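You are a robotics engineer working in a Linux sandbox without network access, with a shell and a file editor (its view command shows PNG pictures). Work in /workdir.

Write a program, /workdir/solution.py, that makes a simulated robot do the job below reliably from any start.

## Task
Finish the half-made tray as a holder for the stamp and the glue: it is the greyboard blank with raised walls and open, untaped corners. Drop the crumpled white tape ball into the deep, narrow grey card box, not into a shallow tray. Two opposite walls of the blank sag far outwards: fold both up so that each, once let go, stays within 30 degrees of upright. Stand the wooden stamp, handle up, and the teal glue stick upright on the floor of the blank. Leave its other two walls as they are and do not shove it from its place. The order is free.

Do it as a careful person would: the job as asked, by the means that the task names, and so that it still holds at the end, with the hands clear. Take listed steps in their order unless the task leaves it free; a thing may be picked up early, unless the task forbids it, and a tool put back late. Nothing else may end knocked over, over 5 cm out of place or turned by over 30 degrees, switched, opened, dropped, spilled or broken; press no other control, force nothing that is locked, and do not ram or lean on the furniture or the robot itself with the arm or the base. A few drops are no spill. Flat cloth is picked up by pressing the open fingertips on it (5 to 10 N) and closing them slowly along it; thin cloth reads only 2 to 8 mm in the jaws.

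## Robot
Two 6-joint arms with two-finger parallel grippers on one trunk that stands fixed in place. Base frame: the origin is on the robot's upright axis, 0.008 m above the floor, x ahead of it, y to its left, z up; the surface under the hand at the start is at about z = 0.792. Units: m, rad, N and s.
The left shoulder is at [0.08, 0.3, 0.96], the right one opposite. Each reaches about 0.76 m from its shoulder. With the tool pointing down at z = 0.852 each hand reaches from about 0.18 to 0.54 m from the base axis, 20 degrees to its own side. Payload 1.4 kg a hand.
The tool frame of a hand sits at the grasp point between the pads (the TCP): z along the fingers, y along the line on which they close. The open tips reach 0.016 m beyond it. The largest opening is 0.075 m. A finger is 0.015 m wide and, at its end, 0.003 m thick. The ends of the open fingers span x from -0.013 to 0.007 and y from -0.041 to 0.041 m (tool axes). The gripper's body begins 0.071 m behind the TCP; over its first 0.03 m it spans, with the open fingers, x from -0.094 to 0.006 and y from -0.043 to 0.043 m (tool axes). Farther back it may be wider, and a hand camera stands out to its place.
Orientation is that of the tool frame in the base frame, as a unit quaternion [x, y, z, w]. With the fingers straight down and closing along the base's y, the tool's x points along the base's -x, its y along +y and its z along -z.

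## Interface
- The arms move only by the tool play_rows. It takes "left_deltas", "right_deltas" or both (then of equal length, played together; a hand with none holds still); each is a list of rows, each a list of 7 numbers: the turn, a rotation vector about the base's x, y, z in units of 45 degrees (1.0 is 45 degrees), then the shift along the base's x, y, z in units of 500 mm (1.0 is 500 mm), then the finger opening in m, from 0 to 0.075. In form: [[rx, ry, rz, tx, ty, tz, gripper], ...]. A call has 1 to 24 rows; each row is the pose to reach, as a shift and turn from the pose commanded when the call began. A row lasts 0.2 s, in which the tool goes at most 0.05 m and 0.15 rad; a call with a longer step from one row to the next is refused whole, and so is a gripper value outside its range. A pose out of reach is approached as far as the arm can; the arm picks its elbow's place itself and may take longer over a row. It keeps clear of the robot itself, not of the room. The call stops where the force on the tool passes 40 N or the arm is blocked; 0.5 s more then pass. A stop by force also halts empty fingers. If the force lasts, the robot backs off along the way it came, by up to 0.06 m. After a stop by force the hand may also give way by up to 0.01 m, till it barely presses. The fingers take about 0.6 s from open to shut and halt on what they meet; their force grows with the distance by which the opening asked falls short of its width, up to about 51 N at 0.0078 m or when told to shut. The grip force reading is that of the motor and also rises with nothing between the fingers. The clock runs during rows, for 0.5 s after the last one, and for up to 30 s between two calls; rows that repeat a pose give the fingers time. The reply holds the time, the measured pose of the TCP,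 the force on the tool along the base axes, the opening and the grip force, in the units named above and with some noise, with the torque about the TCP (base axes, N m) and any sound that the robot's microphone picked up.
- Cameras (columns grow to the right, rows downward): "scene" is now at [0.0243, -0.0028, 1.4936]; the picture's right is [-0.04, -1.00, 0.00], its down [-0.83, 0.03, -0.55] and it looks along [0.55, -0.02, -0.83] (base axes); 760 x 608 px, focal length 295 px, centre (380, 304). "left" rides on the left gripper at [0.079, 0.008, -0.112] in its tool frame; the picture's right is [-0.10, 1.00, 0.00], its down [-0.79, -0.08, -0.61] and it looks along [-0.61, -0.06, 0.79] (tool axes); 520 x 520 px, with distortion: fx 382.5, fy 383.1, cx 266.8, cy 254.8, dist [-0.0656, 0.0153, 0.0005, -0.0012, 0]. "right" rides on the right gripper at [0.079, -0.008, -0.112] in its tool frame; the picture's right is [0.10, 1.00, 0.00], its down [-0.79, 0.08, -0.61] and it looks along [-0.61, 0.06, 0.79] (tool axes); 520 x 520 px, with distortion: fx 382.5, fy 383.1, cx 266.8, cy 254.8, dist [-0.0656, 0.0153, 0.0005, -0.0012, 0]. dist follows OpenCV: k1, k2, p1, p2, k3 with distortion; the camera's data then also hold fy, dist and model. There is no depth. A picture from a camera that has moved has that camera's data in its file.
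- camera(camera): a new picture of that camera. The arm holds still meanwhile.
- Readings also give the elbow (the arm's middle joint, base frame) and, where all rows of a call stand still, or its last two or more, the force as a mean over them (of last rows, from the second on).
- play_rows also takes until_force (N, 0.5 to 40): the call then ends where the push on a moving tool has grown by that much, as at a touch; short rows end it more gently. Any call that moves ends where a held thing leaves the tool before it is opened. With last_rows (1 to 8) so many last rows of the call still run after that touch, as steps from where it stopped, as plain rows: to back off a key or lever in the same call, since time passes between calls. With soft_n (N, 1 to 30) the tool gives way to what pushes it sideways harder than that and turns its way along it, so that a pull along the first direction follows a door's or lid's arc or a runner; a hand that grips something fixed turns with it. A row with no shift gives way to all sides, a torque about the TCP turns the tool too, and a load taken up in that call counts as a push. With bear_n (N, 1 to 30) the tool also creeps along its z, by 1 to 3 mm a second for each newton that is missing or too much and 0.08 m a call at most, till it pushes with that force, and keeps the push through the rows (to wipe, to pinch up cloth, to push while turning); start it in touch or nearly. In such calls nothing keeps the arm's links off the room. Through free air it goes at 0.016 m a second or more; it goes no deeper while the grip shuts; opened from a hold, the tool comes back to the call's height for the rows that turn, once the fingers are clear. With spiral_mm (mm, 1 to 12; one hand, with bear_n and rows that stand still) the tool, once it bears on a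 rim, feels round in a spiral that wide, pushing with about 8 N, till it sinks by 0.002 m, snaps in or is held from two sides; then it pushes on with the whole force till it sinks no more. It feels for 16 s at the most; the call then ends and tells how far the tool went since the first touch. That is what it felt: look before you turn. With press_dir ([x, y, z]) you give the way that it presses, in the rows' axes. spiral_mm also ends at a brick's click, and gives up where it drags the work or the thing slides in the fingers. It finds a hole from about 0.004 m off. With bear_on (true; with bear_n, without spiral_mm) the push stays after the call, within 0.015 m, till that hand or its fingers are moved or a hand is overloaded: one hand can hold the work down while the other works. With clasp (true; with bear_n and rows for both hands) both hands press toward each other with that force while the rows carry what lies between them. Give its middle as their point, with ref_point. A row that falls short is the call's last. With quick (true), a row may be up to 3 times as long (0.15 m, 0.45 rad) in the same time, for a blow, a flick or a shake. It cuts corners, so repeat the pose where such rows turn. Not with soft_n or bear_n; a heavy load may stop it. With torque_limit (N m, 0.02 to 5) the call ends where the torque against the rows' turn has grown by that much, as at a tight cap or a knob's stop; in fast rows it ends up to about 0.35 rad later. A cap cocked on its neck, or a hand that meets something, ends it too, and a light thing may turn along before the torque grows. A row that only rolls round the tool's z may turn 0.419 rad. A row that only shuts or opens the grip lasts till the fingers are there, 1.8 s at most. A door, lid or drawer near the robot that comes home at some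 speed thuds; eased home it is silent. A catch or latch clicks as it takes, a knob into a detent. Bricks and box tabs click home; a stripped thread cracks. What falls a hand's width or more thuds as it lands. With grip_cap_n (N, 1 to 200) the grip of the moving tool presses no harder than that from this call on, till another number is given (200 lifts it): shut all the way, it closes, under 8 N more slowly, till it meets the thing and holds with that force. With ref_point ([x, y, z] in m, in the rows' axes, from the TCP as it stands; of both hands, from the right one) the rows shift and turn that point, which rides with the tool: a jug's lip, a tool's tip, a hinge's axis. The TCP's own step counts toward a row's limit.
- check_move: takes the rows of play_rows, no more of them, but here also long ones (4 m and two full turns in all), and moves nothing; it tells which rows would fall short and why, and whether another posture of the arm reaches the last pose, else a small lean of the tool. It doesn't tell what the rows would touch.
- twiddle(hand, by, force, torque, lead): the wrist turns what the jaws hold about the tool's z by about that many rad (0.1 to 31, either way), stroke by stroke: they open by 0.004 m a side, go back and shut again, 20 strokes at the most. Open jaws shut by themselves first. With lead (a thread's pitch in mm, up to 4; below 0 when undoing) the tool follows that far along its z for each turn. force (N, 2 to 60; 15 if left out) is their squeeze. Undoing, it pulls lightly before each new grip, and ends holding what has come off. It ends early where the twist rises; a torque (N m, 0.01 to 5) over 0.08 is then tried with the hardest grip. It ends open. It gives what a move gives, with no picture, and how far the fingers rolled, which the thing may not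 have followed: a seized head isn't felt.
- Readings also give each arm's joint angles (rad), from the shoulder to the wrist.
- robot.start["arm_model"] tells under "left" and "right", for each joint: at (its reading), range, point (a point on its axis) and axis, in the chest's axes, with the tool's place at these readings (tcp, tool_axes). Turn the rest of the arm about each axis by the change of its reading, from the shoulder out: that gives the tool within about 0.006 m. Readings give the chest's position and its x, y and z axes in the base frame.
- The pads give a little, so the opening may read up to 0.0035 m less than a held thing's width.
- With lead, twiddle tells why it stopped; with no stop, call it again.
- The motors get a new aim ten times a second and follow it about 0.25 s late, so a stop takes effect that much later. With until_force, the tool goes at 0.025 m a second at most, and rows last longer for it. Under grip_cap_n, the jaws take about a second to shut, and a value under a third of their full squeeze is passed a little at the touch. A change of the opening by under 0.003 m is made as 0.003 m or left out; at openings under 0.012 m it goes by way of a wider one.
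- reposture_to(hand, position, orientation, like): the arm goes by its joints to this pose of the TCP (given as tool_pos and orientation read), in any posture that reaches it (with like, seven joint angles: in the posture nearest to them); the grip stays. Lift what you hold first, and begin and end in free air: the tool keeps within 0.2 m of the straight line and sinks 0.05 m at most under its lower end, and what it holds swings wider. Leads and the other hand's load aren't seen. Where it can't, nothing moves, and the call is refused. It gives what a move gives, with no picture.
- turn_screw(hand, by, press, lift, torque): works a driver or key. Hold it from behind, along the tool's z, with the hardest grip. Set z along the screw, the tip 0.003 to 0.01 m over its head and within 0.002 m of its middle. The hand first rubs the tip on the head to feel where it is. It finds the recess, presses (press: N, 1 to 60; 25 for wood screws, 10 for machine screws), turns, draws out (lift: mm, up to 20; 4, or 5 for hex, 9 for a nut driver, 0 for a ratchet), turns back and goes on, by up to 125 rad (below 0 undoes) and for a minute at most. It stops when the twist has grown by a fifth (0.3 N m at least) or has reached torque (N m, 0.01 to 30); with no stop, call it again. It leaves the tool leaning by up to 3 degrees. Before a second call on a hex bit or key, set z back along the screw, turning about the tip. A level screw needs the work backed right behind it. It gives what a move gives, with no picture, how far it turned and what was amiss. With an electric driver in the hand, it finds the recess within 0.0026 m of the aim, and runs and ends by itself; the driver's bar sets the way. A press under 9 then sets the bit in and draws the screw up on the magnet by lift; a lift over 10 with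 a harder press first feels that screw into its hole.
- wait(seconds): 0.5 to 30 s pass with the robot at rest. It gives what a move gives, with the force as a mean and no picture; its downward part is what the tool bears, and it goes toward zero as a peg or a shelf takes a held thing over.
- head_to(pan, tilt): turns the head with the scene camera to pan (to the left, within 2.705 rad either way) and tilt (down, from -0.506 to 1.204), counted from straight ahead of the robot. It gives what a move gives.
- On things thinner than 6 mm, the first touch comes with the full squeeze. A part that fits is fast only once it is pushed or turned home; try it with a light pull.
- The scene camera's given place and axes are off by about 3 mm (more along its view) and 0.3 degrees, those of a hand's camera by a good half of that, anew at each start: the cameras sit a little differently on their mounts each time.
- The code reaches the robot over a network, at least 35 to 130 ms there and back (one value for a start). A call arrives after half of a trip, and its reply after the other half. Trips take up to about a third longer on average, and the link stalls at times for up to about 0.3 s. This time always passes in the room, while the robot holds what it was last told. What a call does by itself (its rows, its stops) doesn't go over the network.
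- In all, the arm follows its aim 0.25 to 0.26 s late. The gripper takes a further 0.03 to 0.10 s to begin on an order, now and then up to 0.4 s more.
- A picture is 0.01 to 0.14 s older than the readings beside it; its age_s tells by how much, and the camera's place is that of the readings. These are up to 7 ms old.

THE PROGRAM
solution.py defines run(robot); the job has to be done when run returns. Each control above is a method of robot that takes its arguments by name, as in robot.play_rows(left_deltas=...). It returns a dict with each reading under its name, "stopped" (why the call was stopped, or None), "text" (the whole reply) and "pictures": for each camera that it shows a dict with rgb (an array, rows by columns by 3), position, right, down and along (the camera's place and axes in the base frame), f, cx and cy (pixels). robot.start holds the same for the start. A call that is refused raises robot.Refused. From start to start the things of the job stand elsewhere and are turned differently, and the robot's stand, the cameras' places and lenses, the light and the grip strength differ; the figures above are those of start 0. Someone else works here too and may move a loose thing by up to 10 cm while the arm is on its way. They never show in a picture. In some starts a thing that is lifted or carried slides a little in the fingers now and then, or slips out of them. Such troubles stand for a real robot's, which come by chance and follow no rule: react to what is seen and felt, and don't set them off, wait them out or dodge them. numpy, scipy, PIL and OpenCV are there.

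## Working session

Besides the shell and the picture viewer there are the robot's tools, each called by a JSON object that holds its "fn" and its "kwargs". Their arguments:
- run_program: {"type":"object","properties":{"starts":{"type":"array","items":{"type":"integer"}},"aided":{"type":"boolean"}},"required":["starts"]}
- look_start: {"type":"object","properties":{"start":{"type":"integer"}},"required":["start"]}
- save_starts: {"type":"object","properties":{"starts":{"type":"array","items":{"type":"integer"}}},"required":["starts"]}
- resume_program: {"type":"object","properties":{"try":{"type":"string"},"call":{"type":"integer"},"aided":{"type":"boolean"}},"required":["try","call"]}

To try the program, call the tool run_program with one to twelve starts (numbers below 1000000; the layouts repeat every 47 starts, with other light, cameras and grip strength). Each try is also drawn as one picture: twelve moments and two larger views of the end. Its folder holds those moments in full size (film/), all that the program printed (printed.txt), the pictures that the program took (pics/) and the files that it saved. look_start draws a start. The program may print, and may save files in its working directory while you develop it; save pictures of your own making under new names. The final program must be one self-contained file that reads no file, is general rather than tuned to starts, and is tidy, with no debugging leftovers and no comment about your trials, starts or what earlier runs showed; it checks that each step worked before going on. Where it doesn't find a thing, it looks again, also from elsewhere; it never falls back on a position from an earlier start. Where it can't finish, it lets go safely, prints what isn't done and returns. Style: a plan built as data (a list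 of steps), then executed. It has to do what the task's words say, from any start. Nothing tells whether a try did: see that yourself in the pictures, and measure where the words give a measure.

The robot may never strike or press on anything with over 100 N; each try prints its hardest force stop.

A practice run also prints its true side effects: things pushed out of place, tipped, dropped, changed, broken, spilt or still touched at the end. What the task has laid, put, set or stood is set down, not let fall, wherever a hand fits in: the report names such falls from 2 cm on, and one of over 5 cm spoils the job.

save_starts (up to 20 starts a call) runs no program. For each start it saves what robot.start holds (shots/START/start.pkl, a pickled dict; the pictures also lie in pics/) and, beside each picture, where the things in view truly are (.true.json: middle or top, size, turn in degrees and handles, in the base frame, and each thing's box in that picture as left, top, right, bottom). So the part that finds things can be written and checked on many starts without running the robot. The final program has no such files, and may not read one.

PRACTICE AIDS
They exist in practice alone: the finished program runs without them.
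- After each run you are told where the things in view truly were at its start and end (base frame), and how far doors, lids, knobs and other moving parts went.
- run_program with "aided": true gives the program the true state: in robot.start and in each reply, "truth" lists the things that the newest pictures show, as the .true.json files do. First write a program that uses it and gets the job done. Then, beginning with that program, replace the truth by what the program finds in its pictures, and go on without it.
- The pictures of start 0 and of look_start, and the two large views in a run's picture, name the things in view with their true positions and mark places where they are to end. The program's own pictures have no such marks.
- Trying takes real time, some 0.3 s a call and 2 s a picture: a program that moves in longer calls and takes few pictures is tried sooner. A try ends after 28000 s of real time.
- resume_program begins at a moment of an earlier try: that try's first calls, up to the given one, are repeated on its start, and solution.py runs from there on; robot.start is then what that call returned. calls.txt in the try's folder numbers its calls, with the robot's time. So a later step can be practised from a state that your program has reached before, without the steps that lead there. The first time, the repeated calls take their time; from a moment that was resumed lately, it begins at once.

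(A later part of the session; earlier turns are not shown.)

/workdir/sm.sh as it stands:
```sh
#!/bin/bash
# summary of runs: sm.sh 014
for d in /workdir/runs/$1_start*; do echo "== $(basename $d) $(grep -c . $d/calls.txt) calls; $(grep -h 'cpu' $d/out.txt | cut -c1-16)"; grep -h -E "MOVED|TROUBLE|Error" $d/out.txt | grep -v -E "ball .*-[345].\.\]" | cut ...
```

```bash
cd /workdir && cat plan.py eyes.py
```

```text
from motion import *


# ------------------------------------------------------------------ finding ways

TABLE = 0.80            # the table's rough height, until a hand's camera has measured it
BLOCKED = 100           # the cost of a way on which the hand would touch something
LIFT = 48 * MM          # takes a thing over the blank's walls or the box's rim
FOLD_GAPE = 36 * MM     # takes in a sagging wall from its crease to its edge
DOWN = about(Y, np.pi)


def slants(headings, tilts):
    """Orientations of the hand with its jaws level, its fingers tilted from straight down towards a heading."""
    return (about(Z, headings)[:, None] @ about(Y, -np.asarray(tilts)) @ DOWN).reshape(-1, 4, 4)


SLANTS = slants(np.arange(0, 360, 10) * DEG, np.arange(0, 91, 5) * DEG)
ALL_SLANTS = slants(np.arange(0, 360, 10) * DEG, np.arange(-150, 151, 10) * DEG)


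def choices(*factors):
    """All products of one pose from each factor, and their costs. A factor is (poses, costs)."""
    poses, costs = np.eye(4)[None], np.zeros(1)
    for options, prices in factors:
        options = np.reshape(options, (-1, 4, 4))
        poses = (poses[:, None] @ options).reshape(-1, 4, 4)
        costs = np.add.outer(costs, np.broadcast_to(prices, len(options))).ravel()
    return poses, costs


def tightness(gaps, ample=0.03):
    gaps = np.array(gaps)
    lack = np.maximum(1 - gaps / ample, 0)
    return (3 * lack ** 2 + 14 * lack ** 10 + BLOCKED * (gaps < 2 * MM)).sum()


def cheapest(costs, extra):
    """The least of cost plus extra(*index), and its index. extra is asked only where it can matter."""
    best, choice = BLOCKED, None
    for index in zip(*np.unravel_index(np.argsort(costs, axis=None), costs.shape)):
        if costs[index] >= best:
            break
        total = costs[index] + extra(*index)
        if total < best:
            best, choice = total, index
    return best, choice


def remembered(function, columns=slice(None)):
    """The function of a pose, worked out only once for all poses that are alike in these columns."""
    known = {}

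    def recall(at):
        key = (at[:, columns].round(3) + 0.0).tobytes()
        if key not in known:
            known[key] = function(at)
        return known[key]

    return recall


class Bench:
    """What is known of the table and the things on it, and how a hand can move among them."""

    def __init__(self):
        self.table = TABLE
        self.things = self.blank, self.box, self.stamp, self.glue, self.ball = (
            Blank(), Box(), Stamp(), Glue(), Ball())

    def known(self, *but):
        return [thing for thing in self.things if thing.p is not None and thing not in but]

    def crowding(self, poses, opening, but, slack=0.0):
        """The cost of how near the hand comes to the table and the things at these poses."""
        tips, body = carried(poses, fingers(opening)), carried(poses, BODY_SKIN)
        gaps = [min(thing.gap(tips), thing.gap(body) - 6 * MM) for thing in self.known(but)]
        return (tightness(np.r_[gaps, body[:, 2].min() - self.table - 6 * MM] + slack)
                + tightness([tips[:, 2].min() - self.table + 3 * MM + slack], 8 * MM))

    def route(self, arm, goal):
        """Postures from where the arm is to the goal, raised as far as the things between ask for."""
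        ends, things = np.array([arm.joints, goal]), self.known(arm.held)
        routes, rises = [], np.array([0, 0.04, 0.08, 0.13, 0.2, 0.3])
        for rise in rises:
            raised = np.minimum(ends + [0, -rise, 0, rise, 0, 0], arm.linkage.high - 0.05)
            routes.append(np.array([ends[0], *between(raised, [0.02, 0.98]), ends[1]]))

        def cost(index):
            poses = arm.pose_at(between(routes[index], np.r_[0.3, 0.6, np.linspace(1, 2, 20), 2.4, 2.7]))
            points = carried(poses, arm.skin())
            afar = np.min([norm((points - thing.p)[:, :2]) for thing in things] or [1], 0)
            clutter = self.table + np.interp(afar, [0.2, 0.3], [0.02, 0.11])
            gaps = np.min([points[:, 2] - clutter] + [thing.gaps(points) for thing in things], 0)
            gaps = gaps.reshape(len(poses), -1).min(1)
            return sum(np.maximum(1 - gaps / 0.035, 0) ** 2 + 10 * np.maximum(1 - gaps / 0.012, 0))

        choice = cheapest(2 * rises, cost)[1]
        return routes[choice[0] if choice else -1][1:]

    def viewpoint(self, arm, thing, like=None):
        """A pose for a good look at the thing, on the way to the pose like, if that is given."""
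        aside = [0, -0.06, 0.06] if arm.held else [0]
        poses, costs = choices((pose(thing.middle) @ SLANTS, 0),
                               (pose(np.outer([-0.14, -0.17, -0.21], Z) - X * 0.005), [0, 0.15, 0.35]),
                               (pose(np.outer(aside, Y)), 0))
        costs += arm.strain(poses) + 60 * np.maximum(self.table + 0.135 - place(poses)[:, 2], 0)
        eyes = carried(poses, skin(CAMERA)[0].mean(0))
        costs += 8 * np.maximum(0.6 - unit(eyes - thing.middle)[:, 2], 0)
        if arm.held and arm.held.crisp:
            costs += 8 * (1 - (poses @ inv(arm.grasp))[:, 2, 2])
        if like is not None:
            costs += 3 * apart(poses, like)[1] ** 2
        points, others = thing.base(thing.skin()), self.known(arm.held)

        def cost(index):
            hidden = sum(other.hides(points, eyes[index]).mean() for other in others if other is not thing)
            if arm.held:
                with arm.held.imagined(poses[index] @ inv(arm.grasp)):
                    hidden += arm.held.hides(points, eyes[index]).mean()
            hand = carried(poses[index], arm.skin(None if arm.held else WIDE))
            return 6 * hidden + tightness([other.gap(hand) for other in others], 0.04)

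        choice = cheapest(costs, cost)[1]
        if not choice:
            raise Trouble(f"the {arm.side} hand cannot get a view of the {thing.name}")
        return poses[choice]

    def way_to_put(self, arm, thing, grasps, pick_costs, targets, target_costs, onward=None):
        """The best pair of a grasp and a target: its cost, the grasp, and the thing's pose when put.

        onward gives for a target the cost of what is to follow.
        """
        poses = targets @ grasps[:, None]
        if thing is self.ball and not onward:
            poses = np.broadcast_to(targets, poses.shape)
        costs = np.max([arm.strain(hands) for hands in (pose(Z * LIFT) @ poses, poses, poses @ BACK)], 0)

        @remembered
        def crowding(hand):
            return self.crowding([pose(Z * LIFT) @ hand, hand, hand @ BACK], thing.release, thing,
                                 3 * MM if arm.held else 0)

        def cost(grasp, target):
            crowded = crowding(poses[grasp, target])
            return crowded + (onward(targets[target]) if onward and crowded < BLOCKED else 0)

        best, choice = cheapest(costs + pick_costs[:, None] + target_costs, cost)
        return (best, grasps[choice[0]], poses[choice] @ inv(grasps[choice[0]])) if choice else (best, None, None)

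    def way_to_move(self, arm, thing, targets, target_costs, onward=None):
        grasps, costs = choices((pose(Z * thing.hold) @ (ALL_SLANTS if thing.lies else SLANTS), 0),
                                (about(Z, np.array(thing.rolls) * DEG), np.abs(thing.rolls) / 8),
                                (pose(np.outer([0, -(12 if thing.lies else 7) * MM], Z)), [0, 2]))
        poses = thing.pose @ grasps
        keys = np.stack([poses @ BACK, poses, pose(Z * LIFT) @ poses], 1)
        costs += arm.strain(keys).max(1)
        for index in np.flatnonzero(costs < BLOCKED):
            costs[index] += self.crowding(keys[index], thing.gape, thing)
        leeway = 0 if thing is self.ball and not onward else 40 if thing.lies else 10
        free = costs <= min(BLOCKED, costs.min() + leeway)
        return self.way_to_put(arm, thing, grasps[free], costs[free], targets, target_costs, onward)

    def targets_in_box(self, ball):
        """Poses of the hand at which the ball hangs in or over the box's mouth, and their costs."""
        heights = np.array([18, 25, 34, 45, 55])
        return choices((self.box.pose @ pose(np.outer([0, -10 * MM, 10 * MM], X)), [0, 1, 1]),
                       (pose(np.outer(self.box.height + heights * MM, Z)), heights / 6),
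                       (SLANTS, 0), (about(Z, [0, -0.7, 0.7]), [0, 1, 1]))

    def targets_in_blank(self, thing):
        """Poses at which the thing stands on the blank's floor, best in its own half, and their costs."""
        blank, points = self.blank, thing.skin()
        half = np.sign(sum((thing.p - other.p) @ blank.R[:, 1] for other in self.known(blank, self.box, self.ball)))
        poses, costs = choices((blank.pose @ pose(np.outer([-22 * MM, 0, 22 * MM], X) + Z * blank.card), 0),
                               (pose(np.outer([24, 18, 12, -24], Y) * MM * half), [0, 0.7, 1.5, 8]),
                               (about(Z, np.arange(0, 360, 10) * DEG), 0))
        for index, target in enumerate(poses):
            stood = carried(target, points)
            inside = blank.half - np.abs(blank.own(stood)[:, :2]).max()
            costs[index] += 2 * tightness([inside] + [other.gap(stood) for other in self.known(thing, blank)],
                                          16 * MM)
        return poses[costs < BLOCKED], costs[costs < BLOCKED]

    def targets_aside(self, thing, bare):
        """Poses on the bare table, best nearby and clear of the blank's walls, and their costs."""
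        steps = np.arange(-6, 7) * 0.04
        spots = np.reshape([spot for spot in self.blank.base(np.array([(x, y, 0) for x in steps[2:8] for y in steps]))
                            if bare(spot) and all(norm(other.p - spot) > other.radius + 0.03
                                                  for other in self.known(thing))], (-1, 3))
        costs = 20 * norm(spots - thing.p) + 6 * (np.abs(self.blank.own(spots)[:, 1]) < 0.15)
        return choices((pose(spots), costs), (about(Z, np.arange(0, 360, 15) * DEG), 0),
                       ([np.eye(4)] + thing.fallen() * thing.lies, 0))

    def way_to_fold(self, arm, k):
        """The cost, the hand's pose in the blank's axes with its fingertips over wall k's crease, and
        the same pose leaning inwards as far as it must while it comes down beside a neighbouring thing."""
        blank, out = self.blank, circle(k * np.pi / 2)
        spots, banks = np.array([-36, -20, -5, 10, 24, 36]), np.array([0, 8, 16])
        (pinches, _), (banked, costs) = (
            choices((pose(out * blank.half + np.outer(spots * MM, X)), np.abs(spots - 5) / 40),
                    (about(np.cross(out, Z), angles), banks / 5),
                    (pose(Z * 6 * MM) @ slants([0], np.arange(15, 61, 5) * DEG), 0),
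                    (pose([-2 * MM, 0, -16 * MM]), 0)) for angles in (0 * banks, banks * DEG))
        coming = blank.pose @ pose([out * 8 * MM + Z * LIFT, out * 8 * MM, out * 16 * MM]) @ banked[:, None]
        folding = blank.pose @ pose([out * 4 * MM, Z * 12 * MM, Z * LIFT]) @ pinches[:, None]
        costs += arm.strain(np.hstack([coming, folding])).max(1)
        neighbours = [blank.blocks[(k + side) % 4] for side in (-1, 1)]

        def cost(index):
            tips = carried([pinches[index], banked[index]], fingers(10 * MM))
            return (tightness([wall.distance(tips).min() for wall in neighbours], 15 * MM)
                    + min(self.crowding(coming[index, 2], FOLD_GAPE, blank), 20)
                    + max(self.crowding(coming[index, :2], FOLD_GAPE, blank),
                          self.crowding(folding[index], 22 * MM, blank)))

        best, choice = cheapest(costs, cost)
        return best, choice and pinches[choice], choice and banked[choice]
from plan import *


# ------------------------------------------------------------------ looking

GLIMPSE = 0.36          # the least likeness that counts from as far off as the head camera
STAYS = 0.1             # by how much likeness a thing's last place is preferred to any other
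LINK_RADIUS = 0.065     # of the arms' links, which hide the table from the head camera
AT_HAND = 0.33, 0.91    # how far from the robot's axis things are sought


class Eyes:
    """Keeps what is known of the bench up to date with the cameras."""

    def __init__(self, robot, bench, arms):
        self.robot, self.bench, self.arms = robot, bench, arms
        self.head = View(robot.start["pictures"]["scene"])
        self.work = circle(bearing(self.head.R[:, 2])) * np.mean(AT_HAND) + Z * TABLE
        self.first = None           # the head's first view with the arms out of the way
        self.first_seen = {}        # each thing as it first saw it
        self.mirages = {}           # the hulls in which it has taken something else for each thing
        self.head_error = None      # against the hands' cameras, once one of them has looked

    def picture(self, camera):
        return View(self.robot.camera(camera=camera)["pictures"][camera], self.bench.known())

    def seek(self, view, thing, around, radius, **doubt):
        """The best fit of the thing anywhere on the table near that point, however it rests."""
        step = 0.14 * norm(around - view.p)
        steps = np.arange(-8, 9) * step
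        spots = np.array([(around[0] + x, around[1] + y, self.bench.table) for x in steps for y in steps
                          if np.hypot(x, y) < radius])
        guesses = [guess for spot in spots if AT_HAND[0] < norm(spot[:2]) < AT_HAND[1]
                   for guess in thing.resting(spot)] or [thing]
        return view.find(guesses, 0.6 * step, doubts(thing, slide=0.1, **doubt), 12, view.p)[:2]

    def head_view(self):
        view = self.picture("scene")
        if self.head_error is not None:
            view.p = view.p - self.head_error
        for arm in self.arms:
            ends = place(np.array(arm.linkage.chain(arm.joints)))
            for link in np.stack([ends[:-1], ends[1:]], 1):
                view.mask([link], round(LINK_RADIUS * view.scale(link.mean(0))))
        return view

    def survey(self):
        """Look for all things with the head camera: where they should be, else all around.

        Once seen, a thing can only be at its first place or where the picture has changed since.
        """
        bench, self.head = self.bench, self.head_view()
        self.first = self.first or self.head
        for thing in bench.things:
            self.head.others, thing.seen = bench.known(), False
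            if thing in self.first_seen:
                anyway = 1 - self.head.outside(self.first_seen[thing].hulls(), 12)
            else:
                anyway = self.head.outside(self.mirages.get(thing, []), 1)
            view, found = self.head.changes(self.first, anyway), []
            spot = bench.blank.p if thing is bench.ball and thing.p is None else thing.p
            if spot is not None:
                likeness, seen, _ = view.find([thing.at(spot)], 0.025, doubts(thing, spin=0.05))
                found.append((likeness + STAYS, seen))
            if spot is None or likeness < thing.sure + STAYS:
                found.append(self.seek(view, thing, self.work if spot is None else spot, 0.5))
            likeness, seen = max(found, key=rank)
            if likeness > GLIMPSE:
                thing.adopt(seen, close=False)
                self.first_seen.setdefault(thing, seen)

    def hand_view(self, arm):
        view = self.picture(arm.side)
        view.pose = arm.pose @ inv(arm.reading) @ view.pose
        view.mask([carried(arm.pose, solid) for solid in (*fingers(arm.opening), *skin(PLATE))], 6)
        return view

    def miss(self, arm, thing, likeness):
        """Doubt what led to a thing that is not there: the hand's pose, or the head camera's word alone."""
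        if thing.seen:
            arm.measured = False
            if not thing.met and likeness < thing.sure / 2:
                self.mirages.setdefault(thing, []).extend(thing.hulls())
                self.first_seen.pop(thing, None)
        raise Trouble(f"the {thing.name} is not where it was")

    def measure(self, arm):
        """Learn from the sight of the blank how the hand truly lies, and at first how high the table is."""
        bench, view, first = self.bench, self.hand_view(arm), self.head_error is None
        doubt = doubts(bench.blank, 3 * DEG, 4 * MM, spin=1.2 * DEG, slide=0.01,
                       walls=0.2 * first, rise=0.012 * first)
        ahead = unit((bench.blank.p - view.p) * [1, 1, 0])
        guesses = [bench.blank.at(bench.blank.p + ahead * way) for way in (0, -0.013, 0.013)]
        true_view = view
        for rolls in (0, -5, 5), (0,):
            rolled = [view.at(view.p, true_view.R @ turn(Z * roll * DEG)) for roll in rolls]
            fits = [twin.find(guesses, 0.05, doubt, 9, view.p) for twin in rolled]
            likeness, seen, true_view = max(fits, key=rank)
        if likeness < seen.sure:
            self.miss(arm, bench.blank, likeness)
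        arm.correct(true_view.pose @ inv(view.pose) @ arm.pose)
        arm.measured = True
        if first:
            things = *bench.known(), *self.first_seen.values()
            for thing in things:
                sight = thing.middle - self.head.p
                thing.p = thing.p + sight * (seen.p[2] - bench.table) / sight[2]
            bench.table, self.head_error = seen.p[2], bench.blank.p - seen.p
            for thing in things:
                thing.p = thing.p - self.head_error
        bench.blank.adopt(seen)

    def look(self, arm, *targets, close=False):
        """Measure how a held thing sits in the fingers, and the things in the hand's view, the targets last."""
        view = first_view = self.hand_view(arm)
        if arm.held and arm.held.crisp:
            doubt = doubts(arm.held, spin=0.1, slide=0.008, lean=0.2, rise=0.01)
            likeness, seen, _ = view.find([arm.held], 0.025, doubt)
            if likeness > seen.sure:
                arm.grasp = inv(seen.pose) @ arm.pose
                arm.carry_along()
        if arm.held:
            view.mask(arm.held.hulls(), 8)
        beside = [thing for thing in self.bench.known(arm.held, *targets) if thing.crisp and view.shows(thing)]
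        for thing in (*beside, *targets):
            wide = thing in targets and not close
            thorough = wide and not arm.held
            doubt = doubts(thing, 0.7 * DEG * thing.crisp, 3 * MM * thing.crisp, walls=0.2 * thorough)
            likeness, seen, true_view = view.find([thing], 0.025 if wide else 0.01, doubt, 1, place(arm.pose))
            if thorough and thing.variants():
                rival = view.find(thing.variants(), 0.025, doubt, 3, place(arm.pose))
                if rival[0] > likeness + STAYS / 3:
                    likeness, seen, true_view = rival
            if wide and likeness < thing.sure + STAYS:
                rival = self.seek(view, thing, thing.p, 0.13, camera_turn=DEG, lean=0.2 * bool(thing.falls))
                if rival[0] > max(likeness + STAYS, Thing.sure):
                    likeness, seen, true_view = *rival, view
            if likeness > thing.sure and (thing.crisp or wide):
                thing.adopt(seen)
                view = true_view
            elif wide or thing in targets and view.shows(thing, 0.4) and likeness < thing.sure / 2:
                self.miss(arm, thing, likeness)
        arm.correct(view.pose @ inv(first_view.pose) @ arm.pose)
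```

```bash
cd /workdir && ./sm.sh 029; cat lg.sh ev.sh; for s in 200015 200018; do echo $s; grep -v -E "rows|  find|  arm" runs/029_start$s/out.txt | cut -c1-140 | head -90; done
```

```text
== 029_start200003 121 calls; [121] cpu 44.447
== 029_start200010 117 calls; [117] cpu 45.842
== 029_start200013 119 calls; [119] cpu 47.697
== 029_start200014 120 calls; [120] cpu 58.024
== 029_start200015 139 calls; [139] cpu 49.520
[54] TROUBLE there is no way to fold the wall
== 029_start200016 117 calls; [117] cpu 44.981
== 029_start200017 122 calls; [122] cpu 52.720
== 029_start200018 151 calls; [151] cpu 61.192
== 029_start200033 119 calls; [119] cpu 48.388
== 029_start200038 120 calls; [120] cpu 42.769
#!/bin/bash
# lg.sh RUN from to
awk -v a=$2 -v b=$3 '{n=substr($1,2)+0} n>=a&&n<=b' $1/out.txt | sed -E 's/ +/ /g; s/ t [0-9.]+//; s/, 7[0-9]\.[0-9], 7[0-9]\.[0-9](, -?0\.[0-9])*\]/]/; s/rows //; s/ [0-9.]+s$//; s/ F \[[^]]*\]//' | grep -v -E 'choose|chose' | cut -c1-${4:-170}
#!/bin/bash
# ev.sh RUNDIR: events in one line
grep -E "TROUBLE|make_way|\] pick|\] fold |DROP|set_down" $1/out.txt | sed -E 's/TROUBLE (there is |the )?/!/; s/ +$//' | cut -c1-38 | uniq | tr '\n' ';'; echo
200015
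[4] survey
[5] pick ball 
[5] choose   move the ball
[5]   chose left
[6] measure left
[8] look left ball
[9] choose   move the ball
[9]   chose left
[10] look left ball
[14] choose   put the ball down
[14]   chose left
[15] look left box
[16] choose   put the ball down
[16]   chose left
[16] set_down left  box
[17] look left box
[19] look left box
[22] look left
[26] look left box
[27] clear left
[28] survey
[29] fold 3
[30] measure right
[32] look right blank
[33] choose   fold the wall
[33]   chose right [  1.2 -49.4  19.5] tilt 40 bank 0
[34] look right blank
[49] look right blank
[50] clear right
[51] survey
[52] fold 1
[53] look right blank
[54] choose   fold the wall
[54] TROUBLE there is no way to fold the wall
[54] make_way  blank
[54] pick glue 
[54] choose   move the glue
[54]   chose left
[56] look left glue
[57] choose   move the glue
[57]   chose left
[58] look left glue
[62] choose   put the glue down
[62]   chose left
[62] set_down left 
[63] look left
[65] look left
[68] look left
[71] clear left
[72] survey
[73] fold 1
[74] look left blank
[75] choose   fold the wall
[75]   chose left [-13.8  49.4  19.5] tilt 40 bank 0
[76] look left blank
[90] look left blank
[91] clear left
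[92] survey
[93] pick stamp 
[93] choose   move the stamp
[93]   chose right
[94] look right stamp
[95] choose   move the stamp
[95]   chose right
[96] look right stamp
[100] choose   put the stamp down
[100]   chose right
[102] look right blank
[103] choose   put the stamp down
[103]   chose right
[103] set_down right  blank
[104] look right blank
[106] look right blank
[109] look right
[113] look right blank stamp
[114] clear right
[115] survey
[116] pick glue 
[116] choose   move the glue
[116]   chose left
[117] look left glue
[118] choose   move the glue
[118]   chose left
[119] look left glue
[124] choose   put the glue down
[124]   chose left
[125] look left blank
[126] choose   put the glue down
[126]   chose left
[126] set_down left  blank
200018
[4] survey
[5] pick ball 
[5] choose   move the ball
[5]   chose right
[6] measure right
[8] look right ball
[9] choose   move the ball
[9]   chose right
[10] look right ball
[16] choose   put the ball down
[16]   chose right
[17] look right box
[18] choose   put the ball down
[18]   chose right
[18] set_down right  box
[19] look right box
[21] look right box
[24] look right
[28] look right box
[29] clear right
[30] survey
[31] fold 3
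[32] look right blank
[33] choose   fold the wall
[33]   chose right [  2.5 -49.4  20.3] tilt 35 bank 0
[34] look right blank
[47] look right blank
[48] clear right
[49] survey
[50] fold 1
[51] measure left
[53] look left blank
[54] choose   fold the wall
[54]   chose left [-13.8  49.4  19.5] tilt 40 bank 0
[55] look left blank
[68] look left blank
[69] clear left
[70] survey
[71] fold 1
[72] look left blank
[73] choose   fold the wall
[73]   chose left [-27.5  49.4  20.3] tilt 35 bank 0
[74] look left blank
[85] look left blank
[86] clear left
[87] survey
[88] fold 1
[89] look left blank
[90] choose   fold the wall
[90]   chose left [-27.5  49.4  20.3] tilt 35 bank 0
[91] look left blank
[103] look left blank
[104] clear left
[105] survey
[106] pick stamp 
[106] choose   move the stamp
[106]   chose right
[107] look right stamp
[108] choose   move the stamp
[108]   chose right
[109] look right stamp
[114] choose   put the stamp down
[114]   chose right
[115] look right blank
[116] choose   put the stamp down
[116]   chose right
[116] set_down right  blank
[117] look right blank
[119] look right blank
[122] look right
[126] look right blank stamp
[127] clear right
[128] survey
[129] pick glue 
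[129] choose   move the glue
[129]   chose left
[130] look left glue
[131] choose   move the glue
[131]   chose left
[132] look left glue
[136] choose   put the glue down
[136]   chose left
[137] look left blank
[138] choose   put the glue down
[138]   chose left
[138] set_down left  blank
[139] look left blank
[141] look left blank
[144] look left
[148] look left blank glue
```

```bash
cd /workdir && cat vision.py
```

```text
"""Finish the half-made tray: bin the tape ball, fold up the sagging walls, stand stamp and glue in it.

The head camera finds the things by their shapes; a hand camera measures each one again from close
by, which also tells how far that hand truly is from its readings. Every reach is tried on a model
of the arm and the things before it is made, and every step is checked by looking.
"""
import contextlib
import copy
import itertools

import cv2
import numpy as np
from numpy.linalg import inv
from scipy.spatial.transform import Rotation

X, Y, Z = np.eye(3)
MM = 0.001
DEG = np.pi / 180


def turn(vector):
    return cv2.Rodrigues(np.asarray(vector, float))[0]


def turn_vector(matrix):
    return Rotation.from_matrix(matrix).as_rotvec()


def norm(a):
    return np.linalg.norm(a, axis=-1)


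def unit(a):
    return a / np.maximum(norm(a), 1e-12)[..., None]


def bearing(a):
    return np.arctan2(a[1], a[0])


def circle(angles):
    return np.stack([np.cos(angles), np.sin(angles), 0 * angles], -1)


def pose(p=np.zeros(3), R=np.eye(3)):
    """A 4 x 4 pose, or an array of them."""
    matrix = np.zeros(np.broadcast_shapes(np.shape(p)[:-1], np.shape(R)[:-2]) + (4, 4))
    matrix[..., :3, :3], matrix[..., :3, 3], matrix[..., 3, 3] = R, p, 1
    return matrix


def about(axis, angles):
    angles, cross = np.asarray(angles)[..., None, None], np.cross(np.eye(3), axis)
    return pose(R=np.eye(3) + np.sin(angles) * cross + (1 - np.cos(angles)) * (cross @ cross))


def place(poses):
    return poses[..., :3, 3]


def carried(poses, points):
    """The points as each of the poses places them, in one list."""
    poses = np.reshape(poses, (-1, 4, 4))
    return (points.reshape(-1, 3) @ poses[:, :3, :3].transpose(0, 2, 1) + place(poses)[:, None]).reshape(-1, 3)


def apart(a, b):
    """The distance and the angle between poses."""
    cosine = ((a[..., :3, :3] * b[..., :3, :3]).sum((-1, -2)) - 1) / 2
    return norm(place(a) - place(b)), np.arccos(np.clip(cosine, -1, 1))


def line(start, goal, step=0.02):
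    shift, angle = apart(start, goal)
    shares = np.linspace(0, 1, int(max(shift, angle / 5) / step) + 2)[:, None]
    turns = Rotation.from_rotvec(shares * turn_vector((goal @ inv(start))[:3, :3])).as_matrix()
    return pose(place(start) + shares * (place(goal) - place(start)), turns @ start[:3, :3])


# ------------------------------------------------------------------ the things

# Colours as ranges of logarithmic tones: light against white, red against green, blue against green.
WHITE = (-0.5, 1), (-0.17, 0.17), (-0.17, 0.17)
GREY = (-1.0, -0.16), (-0.05, 0.09), (-0.04, 0.11)
SHADED_GREY = (-1.7, -0.65), (-0.05, 0.09), (-0.04, 0.12)
WOOD = (-2.1, -0.4), (0.21, 0.5), (-0.65, -0.19)
TEAL = (-3, -0.3), (-1.5, -0.25), (-0.16, 0.28)


class Placed:
    """Something at p with the axes R (columns)."""

    @property
    def pose(self):
        return pose(self.p, self.R)

    @pose.setter
    def pose(self, matrix):
        self.p, self.R = place(matrix), matrix[:3, :3]

    def at(self, p, R=None):
        twin = copy.copy(self)
        twin.p, twin.R = p, self.R if R is None else R
        return twin


class Block:
    """A cuboid: its middle, its half sizes and its axes (columns)."""

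    def __init__(self, middle, half, axes=np.eye(3)):
        self.middle, self.half, self.axes = np.asarray(middle, float), np.asarray(half, float), axes

    @classmethod
    def mm(cls, middle, size):
        return cls(np.array(middle) * MM, np.array(size) * MM / 2)

    def distance(self, points):
        outside = np.abs((points - self.middle) @ self.axes) - self.half
        return norm(np.maximum(outside, 0)) + np.minimum(outside.max(-1), 0)

    def hides(self, points, eye):
        start = (points - self.middle) @ self.axes
        ray = (eye - points) @ self.axes + 1e-12
        half = self.half - 0.1 * MM
        a, b = (-half - start) / ray, (half - start) / ray
        return np.maximum(np.minimum(a, b).max(1), 0) < np.minimum(np.maximum(a, b).min(1), 1)

    def edges(self, spacing):
        for k in np.flatnonzero(self.half > 3 * MM):
            count = max(2, round(2 * self.half[k] / spacing))
            spots = itertools.product((np.arange(count) * 2 + 1) / count - 1, (-1, 1), (-1, 1))
            points = self.middle + (np.roll(list(spots), k, 1) * self.half) @ self.axes.T
            yield points, np.tile(self.axes[:, k], (len(points), 1))


class Thing(Placed):
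    """A shape made of blocks and a turned part, with the middle of its foot at p and its axes R."""
    blocks = ()         # flat-sided parts
    profile = ()        # the turned part: (radius, height) in mm, from the bottom up
    rings = ()          # circles that show on it
    cores = ()          # blocks that stand for the turned part when it is an obstacle
    radius = 50 * MM    # of a sphere that holds it
    colour = GREY
    coloured = ()       # points, in mm, at which that colour shows
    symmetry = np.pi    # the least turn that leaves it looking the same; 0 if round
    falls = ()          # how it lies when tipped over: its turn in degrees, its middle's height in mm
    spacing = 7 * MM    # between the points of its outline
    roughness = 0.3 * MM
    rolls = (0,)        # of the hand, in degrees from level jaws, at which it can be gripped
    bulk = -1           # no other thing can be nearer than this to its middle
    sure = 0.4          # the least likeness that counts as having seen it

    def __init__(self):
        self.p, self.R, self.walls, self.came_from = None, np.eye(3), np.zeros(0), None
        self.seen = self.met = False        # at the last look, and ever from close by

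    def adopt(self, twin, close=True):
        self.p, self.R, self.walls = twin.p, twin.R, twin.walls
        self.seen, self.met = True, self.met or close

    def fallen(self):
        """Its poses when it lies tipped over with its middle above the origin."""
        return [pose(Z * height * MM, turn(tip * DEG)) @ pose(-Z * self.height / 2) for tip, height in self.falls]

    def resting(self, spot):
        """It in all the ways in which it can stand or lie at that spot."""
        step = 0.014 / self.radius
        poses = [about(Z, bearing(spot) + np.arange(0, self.symmetry + 1e-6, step) - self.symmetry / 2)]
        poses += [about(Z, np.arange(0, 2 * np.pi, step)) @ fallen for fallen in self.fallen()]
        return [self.at(spot + place(rest), rest[:3, :3]) for rest in np.vstack(poses)]

    def variants(self):
        """How else it may look where it was last seen."""
        return []

    @contextlib.contextmanager
    def imagined(self, elsewhere):
        real, self.pose = self.pose, elsewhere
        try:
            yield
        finally:
            self.pose = real

    @property
    def middle(self):
        return self.p + self.R[:, 2] * self.height / 2

    @property
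    def crisp(self):
        """Whether its outline is true enough to measure a camera by."""
        return self.roughness < MM

    @property
    def lean(self):
        return np.arccos(np.clip(self.R[2, 2], -1, 1))

    @property
    def lies(self):
        return bool(self.falls and self.lean > 1)

    def own(self, points):
        return (points - self.p) @ self.R

    def base(self, points):
        return points @ self.R.T + self.p

    def gaps(self, points):
        """Each point's distance from it, up to 0.04 m."""
        gaps, near = np.full(len(points), 0.04), norm(points - self.middle) < self.radius + 0.04
        if near.any():
            points = self.own(points[near])
            gaps[near] = np.min([block.distance(points) for block in (*self.blocks, *self.cores)], 0)
        return gaps

    def gap(self, points):
        return self.gaps(points).min()

    @property
    def gape(self):
        """The opening with which the fingers come to it."""
        return min(self.width + (22 if self.lies else 40) * MM, 75 * MM)

    @property
    def release(self):
        """The opening with which they leave it."""
        return self.width + 18 * MM

    def hulls(self):
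        corners = np.array(list(itertools.product((-1, 1), repeat=3)))
        return [self.base(block.middle + corners * block.half @ block.axes.T)
                for block in (*self.blocks, *self.cores)]

    def skin(self):
        """Points on its edges, in its own axes."""
        return np.vstack([edge[0] for block in (*self.blocks, *self.cores) for edge in block.edges(12 * MM)])

    def colouring(self, view, shifts):
        """How far the view has its colour where it is, from 0 to 1, for each shift in pixels."""
        pixels = view.project(self.base(np.array(self.coloured) * MM)) + shifts[:, None]
        return view.pick(view.paint(self.colour), pixels).sum(1) / np.maximum(view.pick(view.free, pixels).sum(1), 1)

    def hides(self, points, eye):
        points, eye = self.own(points), self.own(eye)
        return np.any([block.hides(points, eye) for block in (*self.blocks, *self.cores)], 0)

    def round_edges(self, eye):
        """The limbs and rings of the turned part as seen from eye, in the thing's own axes."""
        profile = np.array(self.profile) * MM
        along = np.r_[0, np.cumsum(norm(np.diff(profile, axis=0)))]
        steps = np.arange(0, along[-1], 0.1 * MM)
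        smooth = np.ones(9) / 9
        r, z = (np.convolve(np.interp(steps, along, column), smooth, "valid") for column in profile.T)
        out, up = unit(np.c_[np.gradient(z), -np.gradient(r)]).T
        cosine = (r * out + up * (z - eye[2])) / (np.maximum(out, 1e-6) * norm(eye[:2]))
        r, z, out, up, cosine = (a[np.abs(cosine) < 1] for a in (r, z, out, up, cosine))
        for side in (-1, 1) if len(r) else ():
            radial = circle(bearing(eye) + side * np.arccos(cosine))
            points = radial * r[:, None] + np.outer(z, Z)
            rays = unit(points - eye)
            seen_length = np.r_[0, np.cumsum(norm(np.diff(rays, axis=0)))] * norm(eye)
            keep = np.unique(seen_length // self.spacing, return_index=True)[1]
            yield points[keep], unit(np.cross(radial * out[:, None] + np.outer(up, Z), rays))[keep]
        for radius, height in np.reshape(self.rings, (-1, 2)) * MM:
            radial = circle(bearing(eye) + np.linspace(-1.1, 1.1, round(2.2 * radius / self.spacing) + 1))
            yield radial * radius + height * Z, np.cross(Z, radial)

    def outline(self, eye):
        """Points on the edges that show from eye, their directions, and the block that each is on."""
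        eye, blocks = self.own(eye), self.blocks
        pieces = [(*edge, k) for k, block in enumerate(blocks) for edge in block.edges(self.spacing)]
        if self.profile:
            pieces += [(*edge, -1) for edge in self.round_edges(eye)]
        points, tangents = (np.vstack([piece[i] for piece in pieces]) for i in (0, 1))
        part = np.concatenate([np.full(len(piece[0]), piece[2]) for piece in pieces])
        shows = np.ones(len(points), bool)
        for block in blocks:
            shows &= ~block.hides(points, eye)
        if self.profile:
            radius, height = np.array(self.profile).T * MM
            sight = points[:, None] + unit(eye - points)[:, None] * np.arange(3, 70, 4)[:, None] * MM
            solid = np.interp(sight[..., 2], height, radius, left=0, right=0) - 0.4 * MM
            shows &= (norm(sight[..., :2]) > solid).all(1)
        return self.base(points[shows]), tangents[shows] @ self.R.T, part[shows]


class Blank(Thing):
    """Wall k is hinged on the floor's edge at k quarter turns from x; its angle is 0 when flat."""
    name, height, radius, half, card = "blank", 33.5 * MM, 95 * MM, 49.4 * MM, 1.3 * MM
    sagging = (1, 3)

    def __init__(self):
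        super().__init__()
        self.walls = np.array([73, 39, 73, 39]) * DEG

    @property
    def blocks(self):
        blocks = []
        for k, angle in enumerate(self.walls):
            out = circle(k * np.pi / 2)
            axes = turn(Z * k * np.pi / 2) @ turn(-Y * angle)
            middle = out * self.half + (Z * self.card + axes[:, 0] * self.height) / 2
            blocks.append(Block(middle, [self.height / 2, self.half - self.card / 2, self.card / 2], axes))
        return blocks + [Block(Z * self.card / 2, [self.half, self.half, self.card / 2])]

    @property
    def coloured(self):
        spots = np.array(list(itertools.product((-0.4, 0.4), (-0.7, 0, 0.7), [0])))
        return np.vstack([block.middle + spots * block.half @ block.axes.T for block in self.blocks]) / MM

    def resting(self, spot):
        """Once it has been met, it keeps its axes: with all walls up, nothing else tells them apart."""
        return [twin for twin in super().resting(spot) if not self.met or twin.R[:, 0] @ self.R[:, 0] > 0.75]

    def variants(self):
        variants = []
        for k, angle in itertools.product(self.sagging, np.array([40, 52, 64, 76]) * DEG):
            variants.append(self.at(self.p))
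            variants[-1].walls = np.where(np.arange(4) == k, angle, self.walls)
        return variants

    def crease(self, k):
        """The middle of wall k's crease and the level direction outwards from it."""
        out = circle(k * np.pi / 2)
        return self.base(out * self.half + Z * self.card / 2), self.R @ out


def open_box(length, width, height, card=1.6):
    return ([Block.mm((s * (length - card) / 2, 0, height / 2), (card, width, height)) for s in (-1, 1)]
            + [Block.mm((0, s * (width - card) / 2, height / 2), (length, card, height)) for s in (-1, 1)]
            + [Block.mm((0, 0, card / 2), (length - 2 * card, width - 2 * card, card))])


class Box(Thing):
    name, height, radius, colour = "box", 60 * MM, 68 * MM, SHADED_GREY
    blocks = open_box(94.7, 74.7, 60)
    coloured = list(itertools.product((-34, 0, 34), (-22, 22), (10, 52)))


class Stamp(Thing):
    name, height, spacing, colour = "stamp", 75 * MM, 3.5 * MM, WOOD
    blocks = [Block.mm((0, 0, 10), (56, 28, 14)), Block.mm((0, 0, 1.5), (52, 24, 3))]
    profile = [(8.3, 17), (6, 26), (6, 42), (12.3, 54), (14, 63), (9.5, 72), (0, 75)]
    cores = [Block.mm((0, 0, 33), (12, 12, 32)), Block.mm((0, 0, 61), (25, 25, 26))]
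    coloured = [(0, 0, 66), (0, 0, 56), (0, 0, 38), (0, 0, 20), (19, 0, 16), (-19, 0, 16)]
    falls = [(X * 90, 14), (Y * 107, 20.5)]
    hold, width, squeeze = 61 * MM, 28 * MM, 25
    rolls = (0, -28, 28)


class Glue(Thing):
    name, height, spacing, colour, symmetry = "glue", 97 * MM, 3.5 * MM, TEAL, 0
    profile = [(0, -0.1), (12, 0), (12, 94), (9, 96.2), (0, 97)]
    rings = [(12, 18.5), (12, 22), (12, 60)]
    cores = [Block.mm((0, 0, 48.5), (22, 22, 97))]
    coloured = [(0, 0, 68), (0, 0, 78), (0, 0, 88)]
    falls = [(X * 90, 12)]
    hold, width, squeeze = 70 * MM, 24 * MM, 18


class Ball(Thing):
    name, height, spacing, colour, symmetry = "ball", 44 * MM, 4 * MM, WHITE, 0
    profile = [(25.5 * np.sin(a), 18.5 - 25.5 * np.cos(a)) for a in np.linspace(0.75, np.pi, 48)]
    cores = [Block.mm((0, 0, 22), (42, 42, 42))]
    normals = unit(circle(np.arange(120) * 2.4) + np.outer(np.tan(np.arcsin(np.linspace(-0.99, 0.99, 120))), Z))
    roughness, sure, bulk = 1.6 * MM, 0.25, 14 * MM
    hold, width, squeeze = 23 * MM, 46 * MM, 14
    rolls = (0, -20, 20)

    def outline(self, eye):
        """Only the upper arc: the underside is lost in its own shadow."""
        points, tangents, part = super().outline(eye)
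        upper = points[:, 2] >= np.percentile(points[:, 2], 42)
        return points[upper], tangents[upper], part[upper]

    def colouring(self, view, shifts):
        """It is as white as the paper around it, but grows darker down its near side."""
        normals = self.normals[self.normals @ unit(view.p - self.middle) > 0.4]
        pixels = view.project(self.middle + normals * self.height / 2) + shifts[:, None]
        light, up = view.pick(view.tones[..., 0], pixels), normals[:, 2]
        shaded = (light * (up - up.mean()) / up.std()).mean(1) / np.hypot(light.std(1), 0.1)
        return ramp(shaded, 0.3, 0.6) * ramp(view.pick(view.paint(self.colour), pixels[:, up > 0.5]).mean(1), 0.3, 0.9)


# ------------------------------------------------------------------ seeing

def ramp(values, low, high):
    return np.clip((values - low) / (high - low), 0, 1)


def rank(found):
    """A thing that lies pointing away looks like one that stands, so lying needs the better likeness."""
    return found[0] - 0.1 * found[1].lean


def colour_cast(tones):
    """The commonest nearly neutral tint in the brighter half of a picture."""
    pixels = cv2.GaussianBlur(tones, (0, 0), 1.5)[::3, ::3].reshape(-1, 3)
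    pixels = pixels[pixels[:, 0] < np.log(245)]
    tints, cast = pixels[pixels[:, 0] >= np.median(pixels[:, 0]), 1:], np.zeros(2)
    for _ in range(6):
        cast = np.average(tints, 0, np.exp(-(norm(tints - cast) / 0.09) ** 2) + 1e-12)
    return cast


class View(Placed):
    """A picture without its distortion, and its camera at p with the axes R (right, down, along)."""

    def __init__(self, picture, others=()):
        self.f = np.array([picture["f"], picture.get("fy", picture["f"])])
        self.centre = np.array([picture["cx"], picture["cy"]]) - 0.5
        self.p = np.array(picture["position"], float)
        self.R = turn(turn_vector(np.array([picture[k] for k in ("right", "down", "along")]).T))
        self.others = others
        self.rgb = np.ascontiguousarray(picture["rgb"])
        if picture.get("dist") is not None:
            lens = np.array([[self.f[0], 0, self.centre[0]], [0, self.f[1], self.centre[1]], [0, 0, 1]])
            self.rgb = cv2.undistort(self.rgb, lens, np.array(picture["dist"], float))
        red, green, blue = np.log(self.rgb.astype(np.float32) + 8).transpose(2, 0, 1)
        self.tones = np.dstack([(red + 2 * green + blue) / 4, red - green, blue - green])
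        self.tones -= np.r_[np.percentile(self.tones[..., 0], 95), colour_cast(self.tones)]
        self.free = np.zeros(self.rgb.shape[:2], np.float32)
        self.free[3:-3, 3:-3] = 1
        self.cache = {}

    def project(self, points):
        seen = (points - self.p) @ self.R
        return seen[..., :2] / np.maximum(seen[..., 2:], 0.01) * self.f + self.centre

    def scale(self, point):
        """Pixels to the metre at that point."""
        return self.f[0] / max((point - self.p) @ self.R[:, 2], 0.03)

    def outside(self, hulls, margin):
        """An image that is 0 within so many pixels of these hulls, else 1."""
        image = np.ones_like(self.free)
        for hull in hulls:
            corners = cv2.convexHull(self.project(hull).astype(np.int32))
            cv2.fillConvexPoly(image, corners, 0)
            cv2.polylines(image, [corners], True, 0, 2 * margin)
        return image

    def mask(self, hulls, margin):
        self.free *= self.outside(hulls, margin)

    def changes(self, earlier, but):
        """This view with all masked that is as it was in an earlier one, but where the given image is 1."""
        difference = cv2.blur(self.rgb.astype(np.float32) - earlier.rgb, (4, 4))
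        changed = (np.abs(difference).max(2) > 0.09 * np.percentile(self.rgb, 98)).astype(np.float32)
        view = copy.copy(self)
        view.free, view.cache = self.free * np.maximum(cv2.dilate(changed, np.ones((23, 23))), but), {}
        return view

    def bare(self, spot):
        """Whether the table is light and plain around that spot; its edge and clutter are dark or gaudy."""
        disc = spot + circle(np.arange(60) * 2.4) * 0.04 * np.sqrt(np.linspace(0, 1, 60))[:, None]
        tones = self.pick(self.tones, self.project(disc))
        return tones[:, 0].min() > -0.7 and norm(tones[:, 1:]).max() < 0.4

    def pick(self, image, pixels):
        """The image's values at the nearest whole pixels."""
        rows, columns = image.shape[:2]
        u, v = (np.clip(pixels[..., i] + 0.5, 0, n - 1).astype(int) for i, n in enumerate((columns, rows)))
        return image[v, u]

    def slopes(self, blur):
        """The tones' slopes, and each pixel's edge as a complex number of twice its direction."""
        blur = 0.7 * 1.25 ** max(0, round(np.log(blur / 0.7) / np.log(1.25)))
        if blur not in self.cache:
            soft = cv2.GaussianBlur(self.tones, (0, 0), blur) * np.float32(2.5 * np.hypot(blur, 0.9) / 8)
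            du, dv = cv2.Sobel(soft, -1, 1, 0), cv2.Sobel(soft, -1, 0, 1)
            power = (du * du + dv * dv).sum(2)
            nearby = cv2.dilate(power, np.ones((2 * round(1.3 * blur) + 1,) * 2))
            edge = ((du + 1j * dv) ** 2).sum(2) / np.sqrt((power + 1e-9) * (nearby + 0.1 ** 2))
            self.cache[blur] = du, dv, edge * self.free
        return self.cache[blur]

    def paint(self, colour):
        """How much each pixel is of that colour, from 0 to 1."""
        if colour not in self.cache:
            tones, (low, high) = cv2.GaussianBlur(self.tones, (0, 0), 0.8), np.transpose(colour)
            beyond = np.maximum(low - tones, tones - high) / [0.25, 0.1, 0.1]
            self.cache[colour] = np.clip(1 - beyond, 0, 1).prod(2) * self.free
        return self.cache[colour]

    def trace(self, thing):
        """The thing's outline: points, pixels, directions across it, parts, and how many points are hidden."""
        points, tangents, part = thing.outline(self.p)
        shows = np.ones(len(points), bool)
        for other in self.others:
            if other.name != thing.name and norm(other.p - thing.p) < 0.25:
                shows &= ~other.hides(points, self.p)
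        if shows.sum() > 8:
            points, tangents, part = points[shows], tangents[shows], part[shows]
        pixels = self.project(points)
        across = unit(self.project(points + tangents * MM) - pixels)[:, ::-1] * [1, -1]
        return points, pixels, across, part, np.sum(~shows)

    def likeness(self, thing, slack=0.0, shifts=np.zeros((1, 2))):
        """How well the picture shows the thing's edges and colour, for each shift in pixels."""
        _, pixels, across, _, hidden = self.trace(thing)
        edge = self.slopes(max(slack, thing.roughness, 0.5 * MM) * self.scale(thing.middle))[2]
        pixels = pixels + shifts[:, None]
        agreement = (self.pick(edge, pixels) @ (across[:, 0] - 1j * across[:, 1]) ** 2).real
        agreement /= np.maximum(self.pick(self.free, pixels).sum(1), 0.65 * (len(across) + hidden))
        return agreement * ramp(thing.colouring(self, shifts), -0.3, 0.9)

    def search(self, guesses, reach, count, slack=3.3 * MM):
        """So many of the guesses and their shifts, of up to reach metres, that fit best."""
        found = []
        for guess in guesses:
            scale = self.scale(guess.middle)
            steps = np.arange(-reach * scale, reach * scale, max(1.0, 0.8 * slack * scale))
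            shifts = np.stack(np.meshgrid(steps, steps), -1).reshape(-1, 2)
            shifts = shifts[guess.colouring(self, shifts) > 0.2]
            if len(shifts):
                likeness = self.likeness(guess, slack, shifts)
                for _ in range(max(count // len(guesses), 1)):
                    found.append((likeness.max(), guess, shifts[likeness.argmax()]))
                    likeness[norm(shifts - found[-1][2]) < 3 * slack * scale] = -1
        return [entry[1:] for entry in sorted(found, key=rank, reverse=True)[:count]]

    def snap(self, pixels, across, reach, blur):
        """How far across the outline the nearest good edge lies, and how far to trust that."""
        steps = np.arange(-np.ceil(2 * reach) - 1, np.ceil(2 * reach) + 2) / 2
        line = (pixels[:, None] + across[:, None] * steps[:, None]).astype(np.float32)
        du, dv = (cv2.remap(slope, line, None, cv2.INTER_CUBIC) for slope in self.slopes(blur)[:2])
        u, v = across.T[:, :, None, None]
        strength = np.maximum(norm(du * u + dv * v) - norm(du * v - dv * u), 0)
        before, here, after = strength[:, :-2], strength[:, 1:-1], strength[:, 2:]
        merit = here / (here + 0.08) * ((here > before) & (here >= after))
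        merit *= self.pick(self.free, line[:, 1:-1])
        best = np.arange(len(pixels)), (merit * np.exp(-(steps[1:-1] / reach) ** 2)).argmax(1)
        bend = np.maximum(2 * here[best] - before[best] - after[best], 1e-6)
        return steps[1:-1][best[1]] + np.clip((after[best] - before[best]) / bend, -1, 1) / 4, merit[best]

    def fit(self, thing, shift, doubt, pivot=np.zeros(3)):
        """Move the thing and the camera until the outline lies on the picture's edges.

        doubt holds how far each may be off: the camera's turn about pivot and its shift, the thing's
        turn and shift, then its walls' angles. Gives the likeness, the thing and the corrected view.
        """
        view, start, state = copy.copy(self), thing, np.zeros(len(doubt))
        scale = self.scale(thing.middle)
        for reach in np.array([0, 0, 6, 5, 4, 3, 3, 2, 2, 1.5, 1, 1]) * MM:
            points, pixels, across, part, _ = view.trace(thing)
            if reach:
                reach = max(reach * scale, 2.5 * thing.roughness * scale, 1 + reach / (4 * MM))
                gap, trust = view.snap(pixels, across, reach, max(reach / 6, thing.roughness * scale))
            else:
                points, across = np.repeat(points, 2, 0), np.tile(np.eye(2), (len(points), 1))
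                gap = across @ (self.project(start.middle) + shift - view.project(thing.middle))
                trust, part, reach = np.full(len(gap), 0.3), np.full(len(gap), -1), 10
            seen = (points - view.p) @ view.R
            pull = across * view.f / seen[:, 2:]
            pull = np.c_[pull, -(pull * seen[:, :2]).sum(1) / seen[:, 2]] @ view.R.T
            columns = [-np.cross(points - pivot, pull), -pull, np.cross(points - thing.p, pull), pull]
            for k in range(len(thing.walls)):
                hinge, out = thing.crease(k)
                columns.append(np.cross(points - hinge, pull) @ np.cross(out, Z) * (part == k))
            slope, step = np.column_stack(columns) * doubt, np.zeros(len(doubt))
            for _ in range(4):
                weight = trust / (1 + (3 * (gap - slope @ step) / reach) ** 2) / (1 + reach)
                step = np.linalg.solve(slope.T * weight @ slope + np.eye(len(doubt)),
                                       slope.T @ (weight * gap) - state)
            state += step
            change = state * doubt
            view.R = turn(change[:3]) @ self.R
            view.p = pivot + turn(change[:3]) @ (self.p - pivot) + change[3:6]
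            thing = start.at(start.p + change[9:12], turn(change[6:9]) @ start.R)
            thing.walls = start.walls + change[12:]
        clear = all(other.gap(thing.middle[None]) > thing.bulk for other in self.others if other.name != thing.name)
        return view.likeness(thing)[0] * clear, thing, view

    def find(self, guesses, reach, doubt, tries=1, pivot=np.zeros(3)):
        """The best fit of the first guess and of the most promising ones, shifted by up to reach metres."""
        starts = [(guesses[0], 0)] + self.search(guesses, reach, tries)
        return max((self.fit(*start, doubt, pivot) for start in starts), key=rank)

    def shows(self, thing, share=0.7):
        return norm(thing.p - self.p) < 0.42 and self.pick(self.free, self.trace(thing)[1]).mean() > share


def doubts(thing, camera_turn=0.0, camera_shift=0.0, spin=0.3, slide=0.02, lean=0.0, rise=0.0, walls=0.0):
    """How far a camera and a thing may be off, in the order in which View.fit takes them."""
    spin = spin if thing.symmetry or thing.lies else lean
    return np.r_[np.ones(3) * camera_turn, np.ones(3) * camera_shift, lean, lean, spin, slide, slide, rise,
                 [walls if k in thing.sagging else walls / 8 for k in range(len(thing.walls))]]
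```

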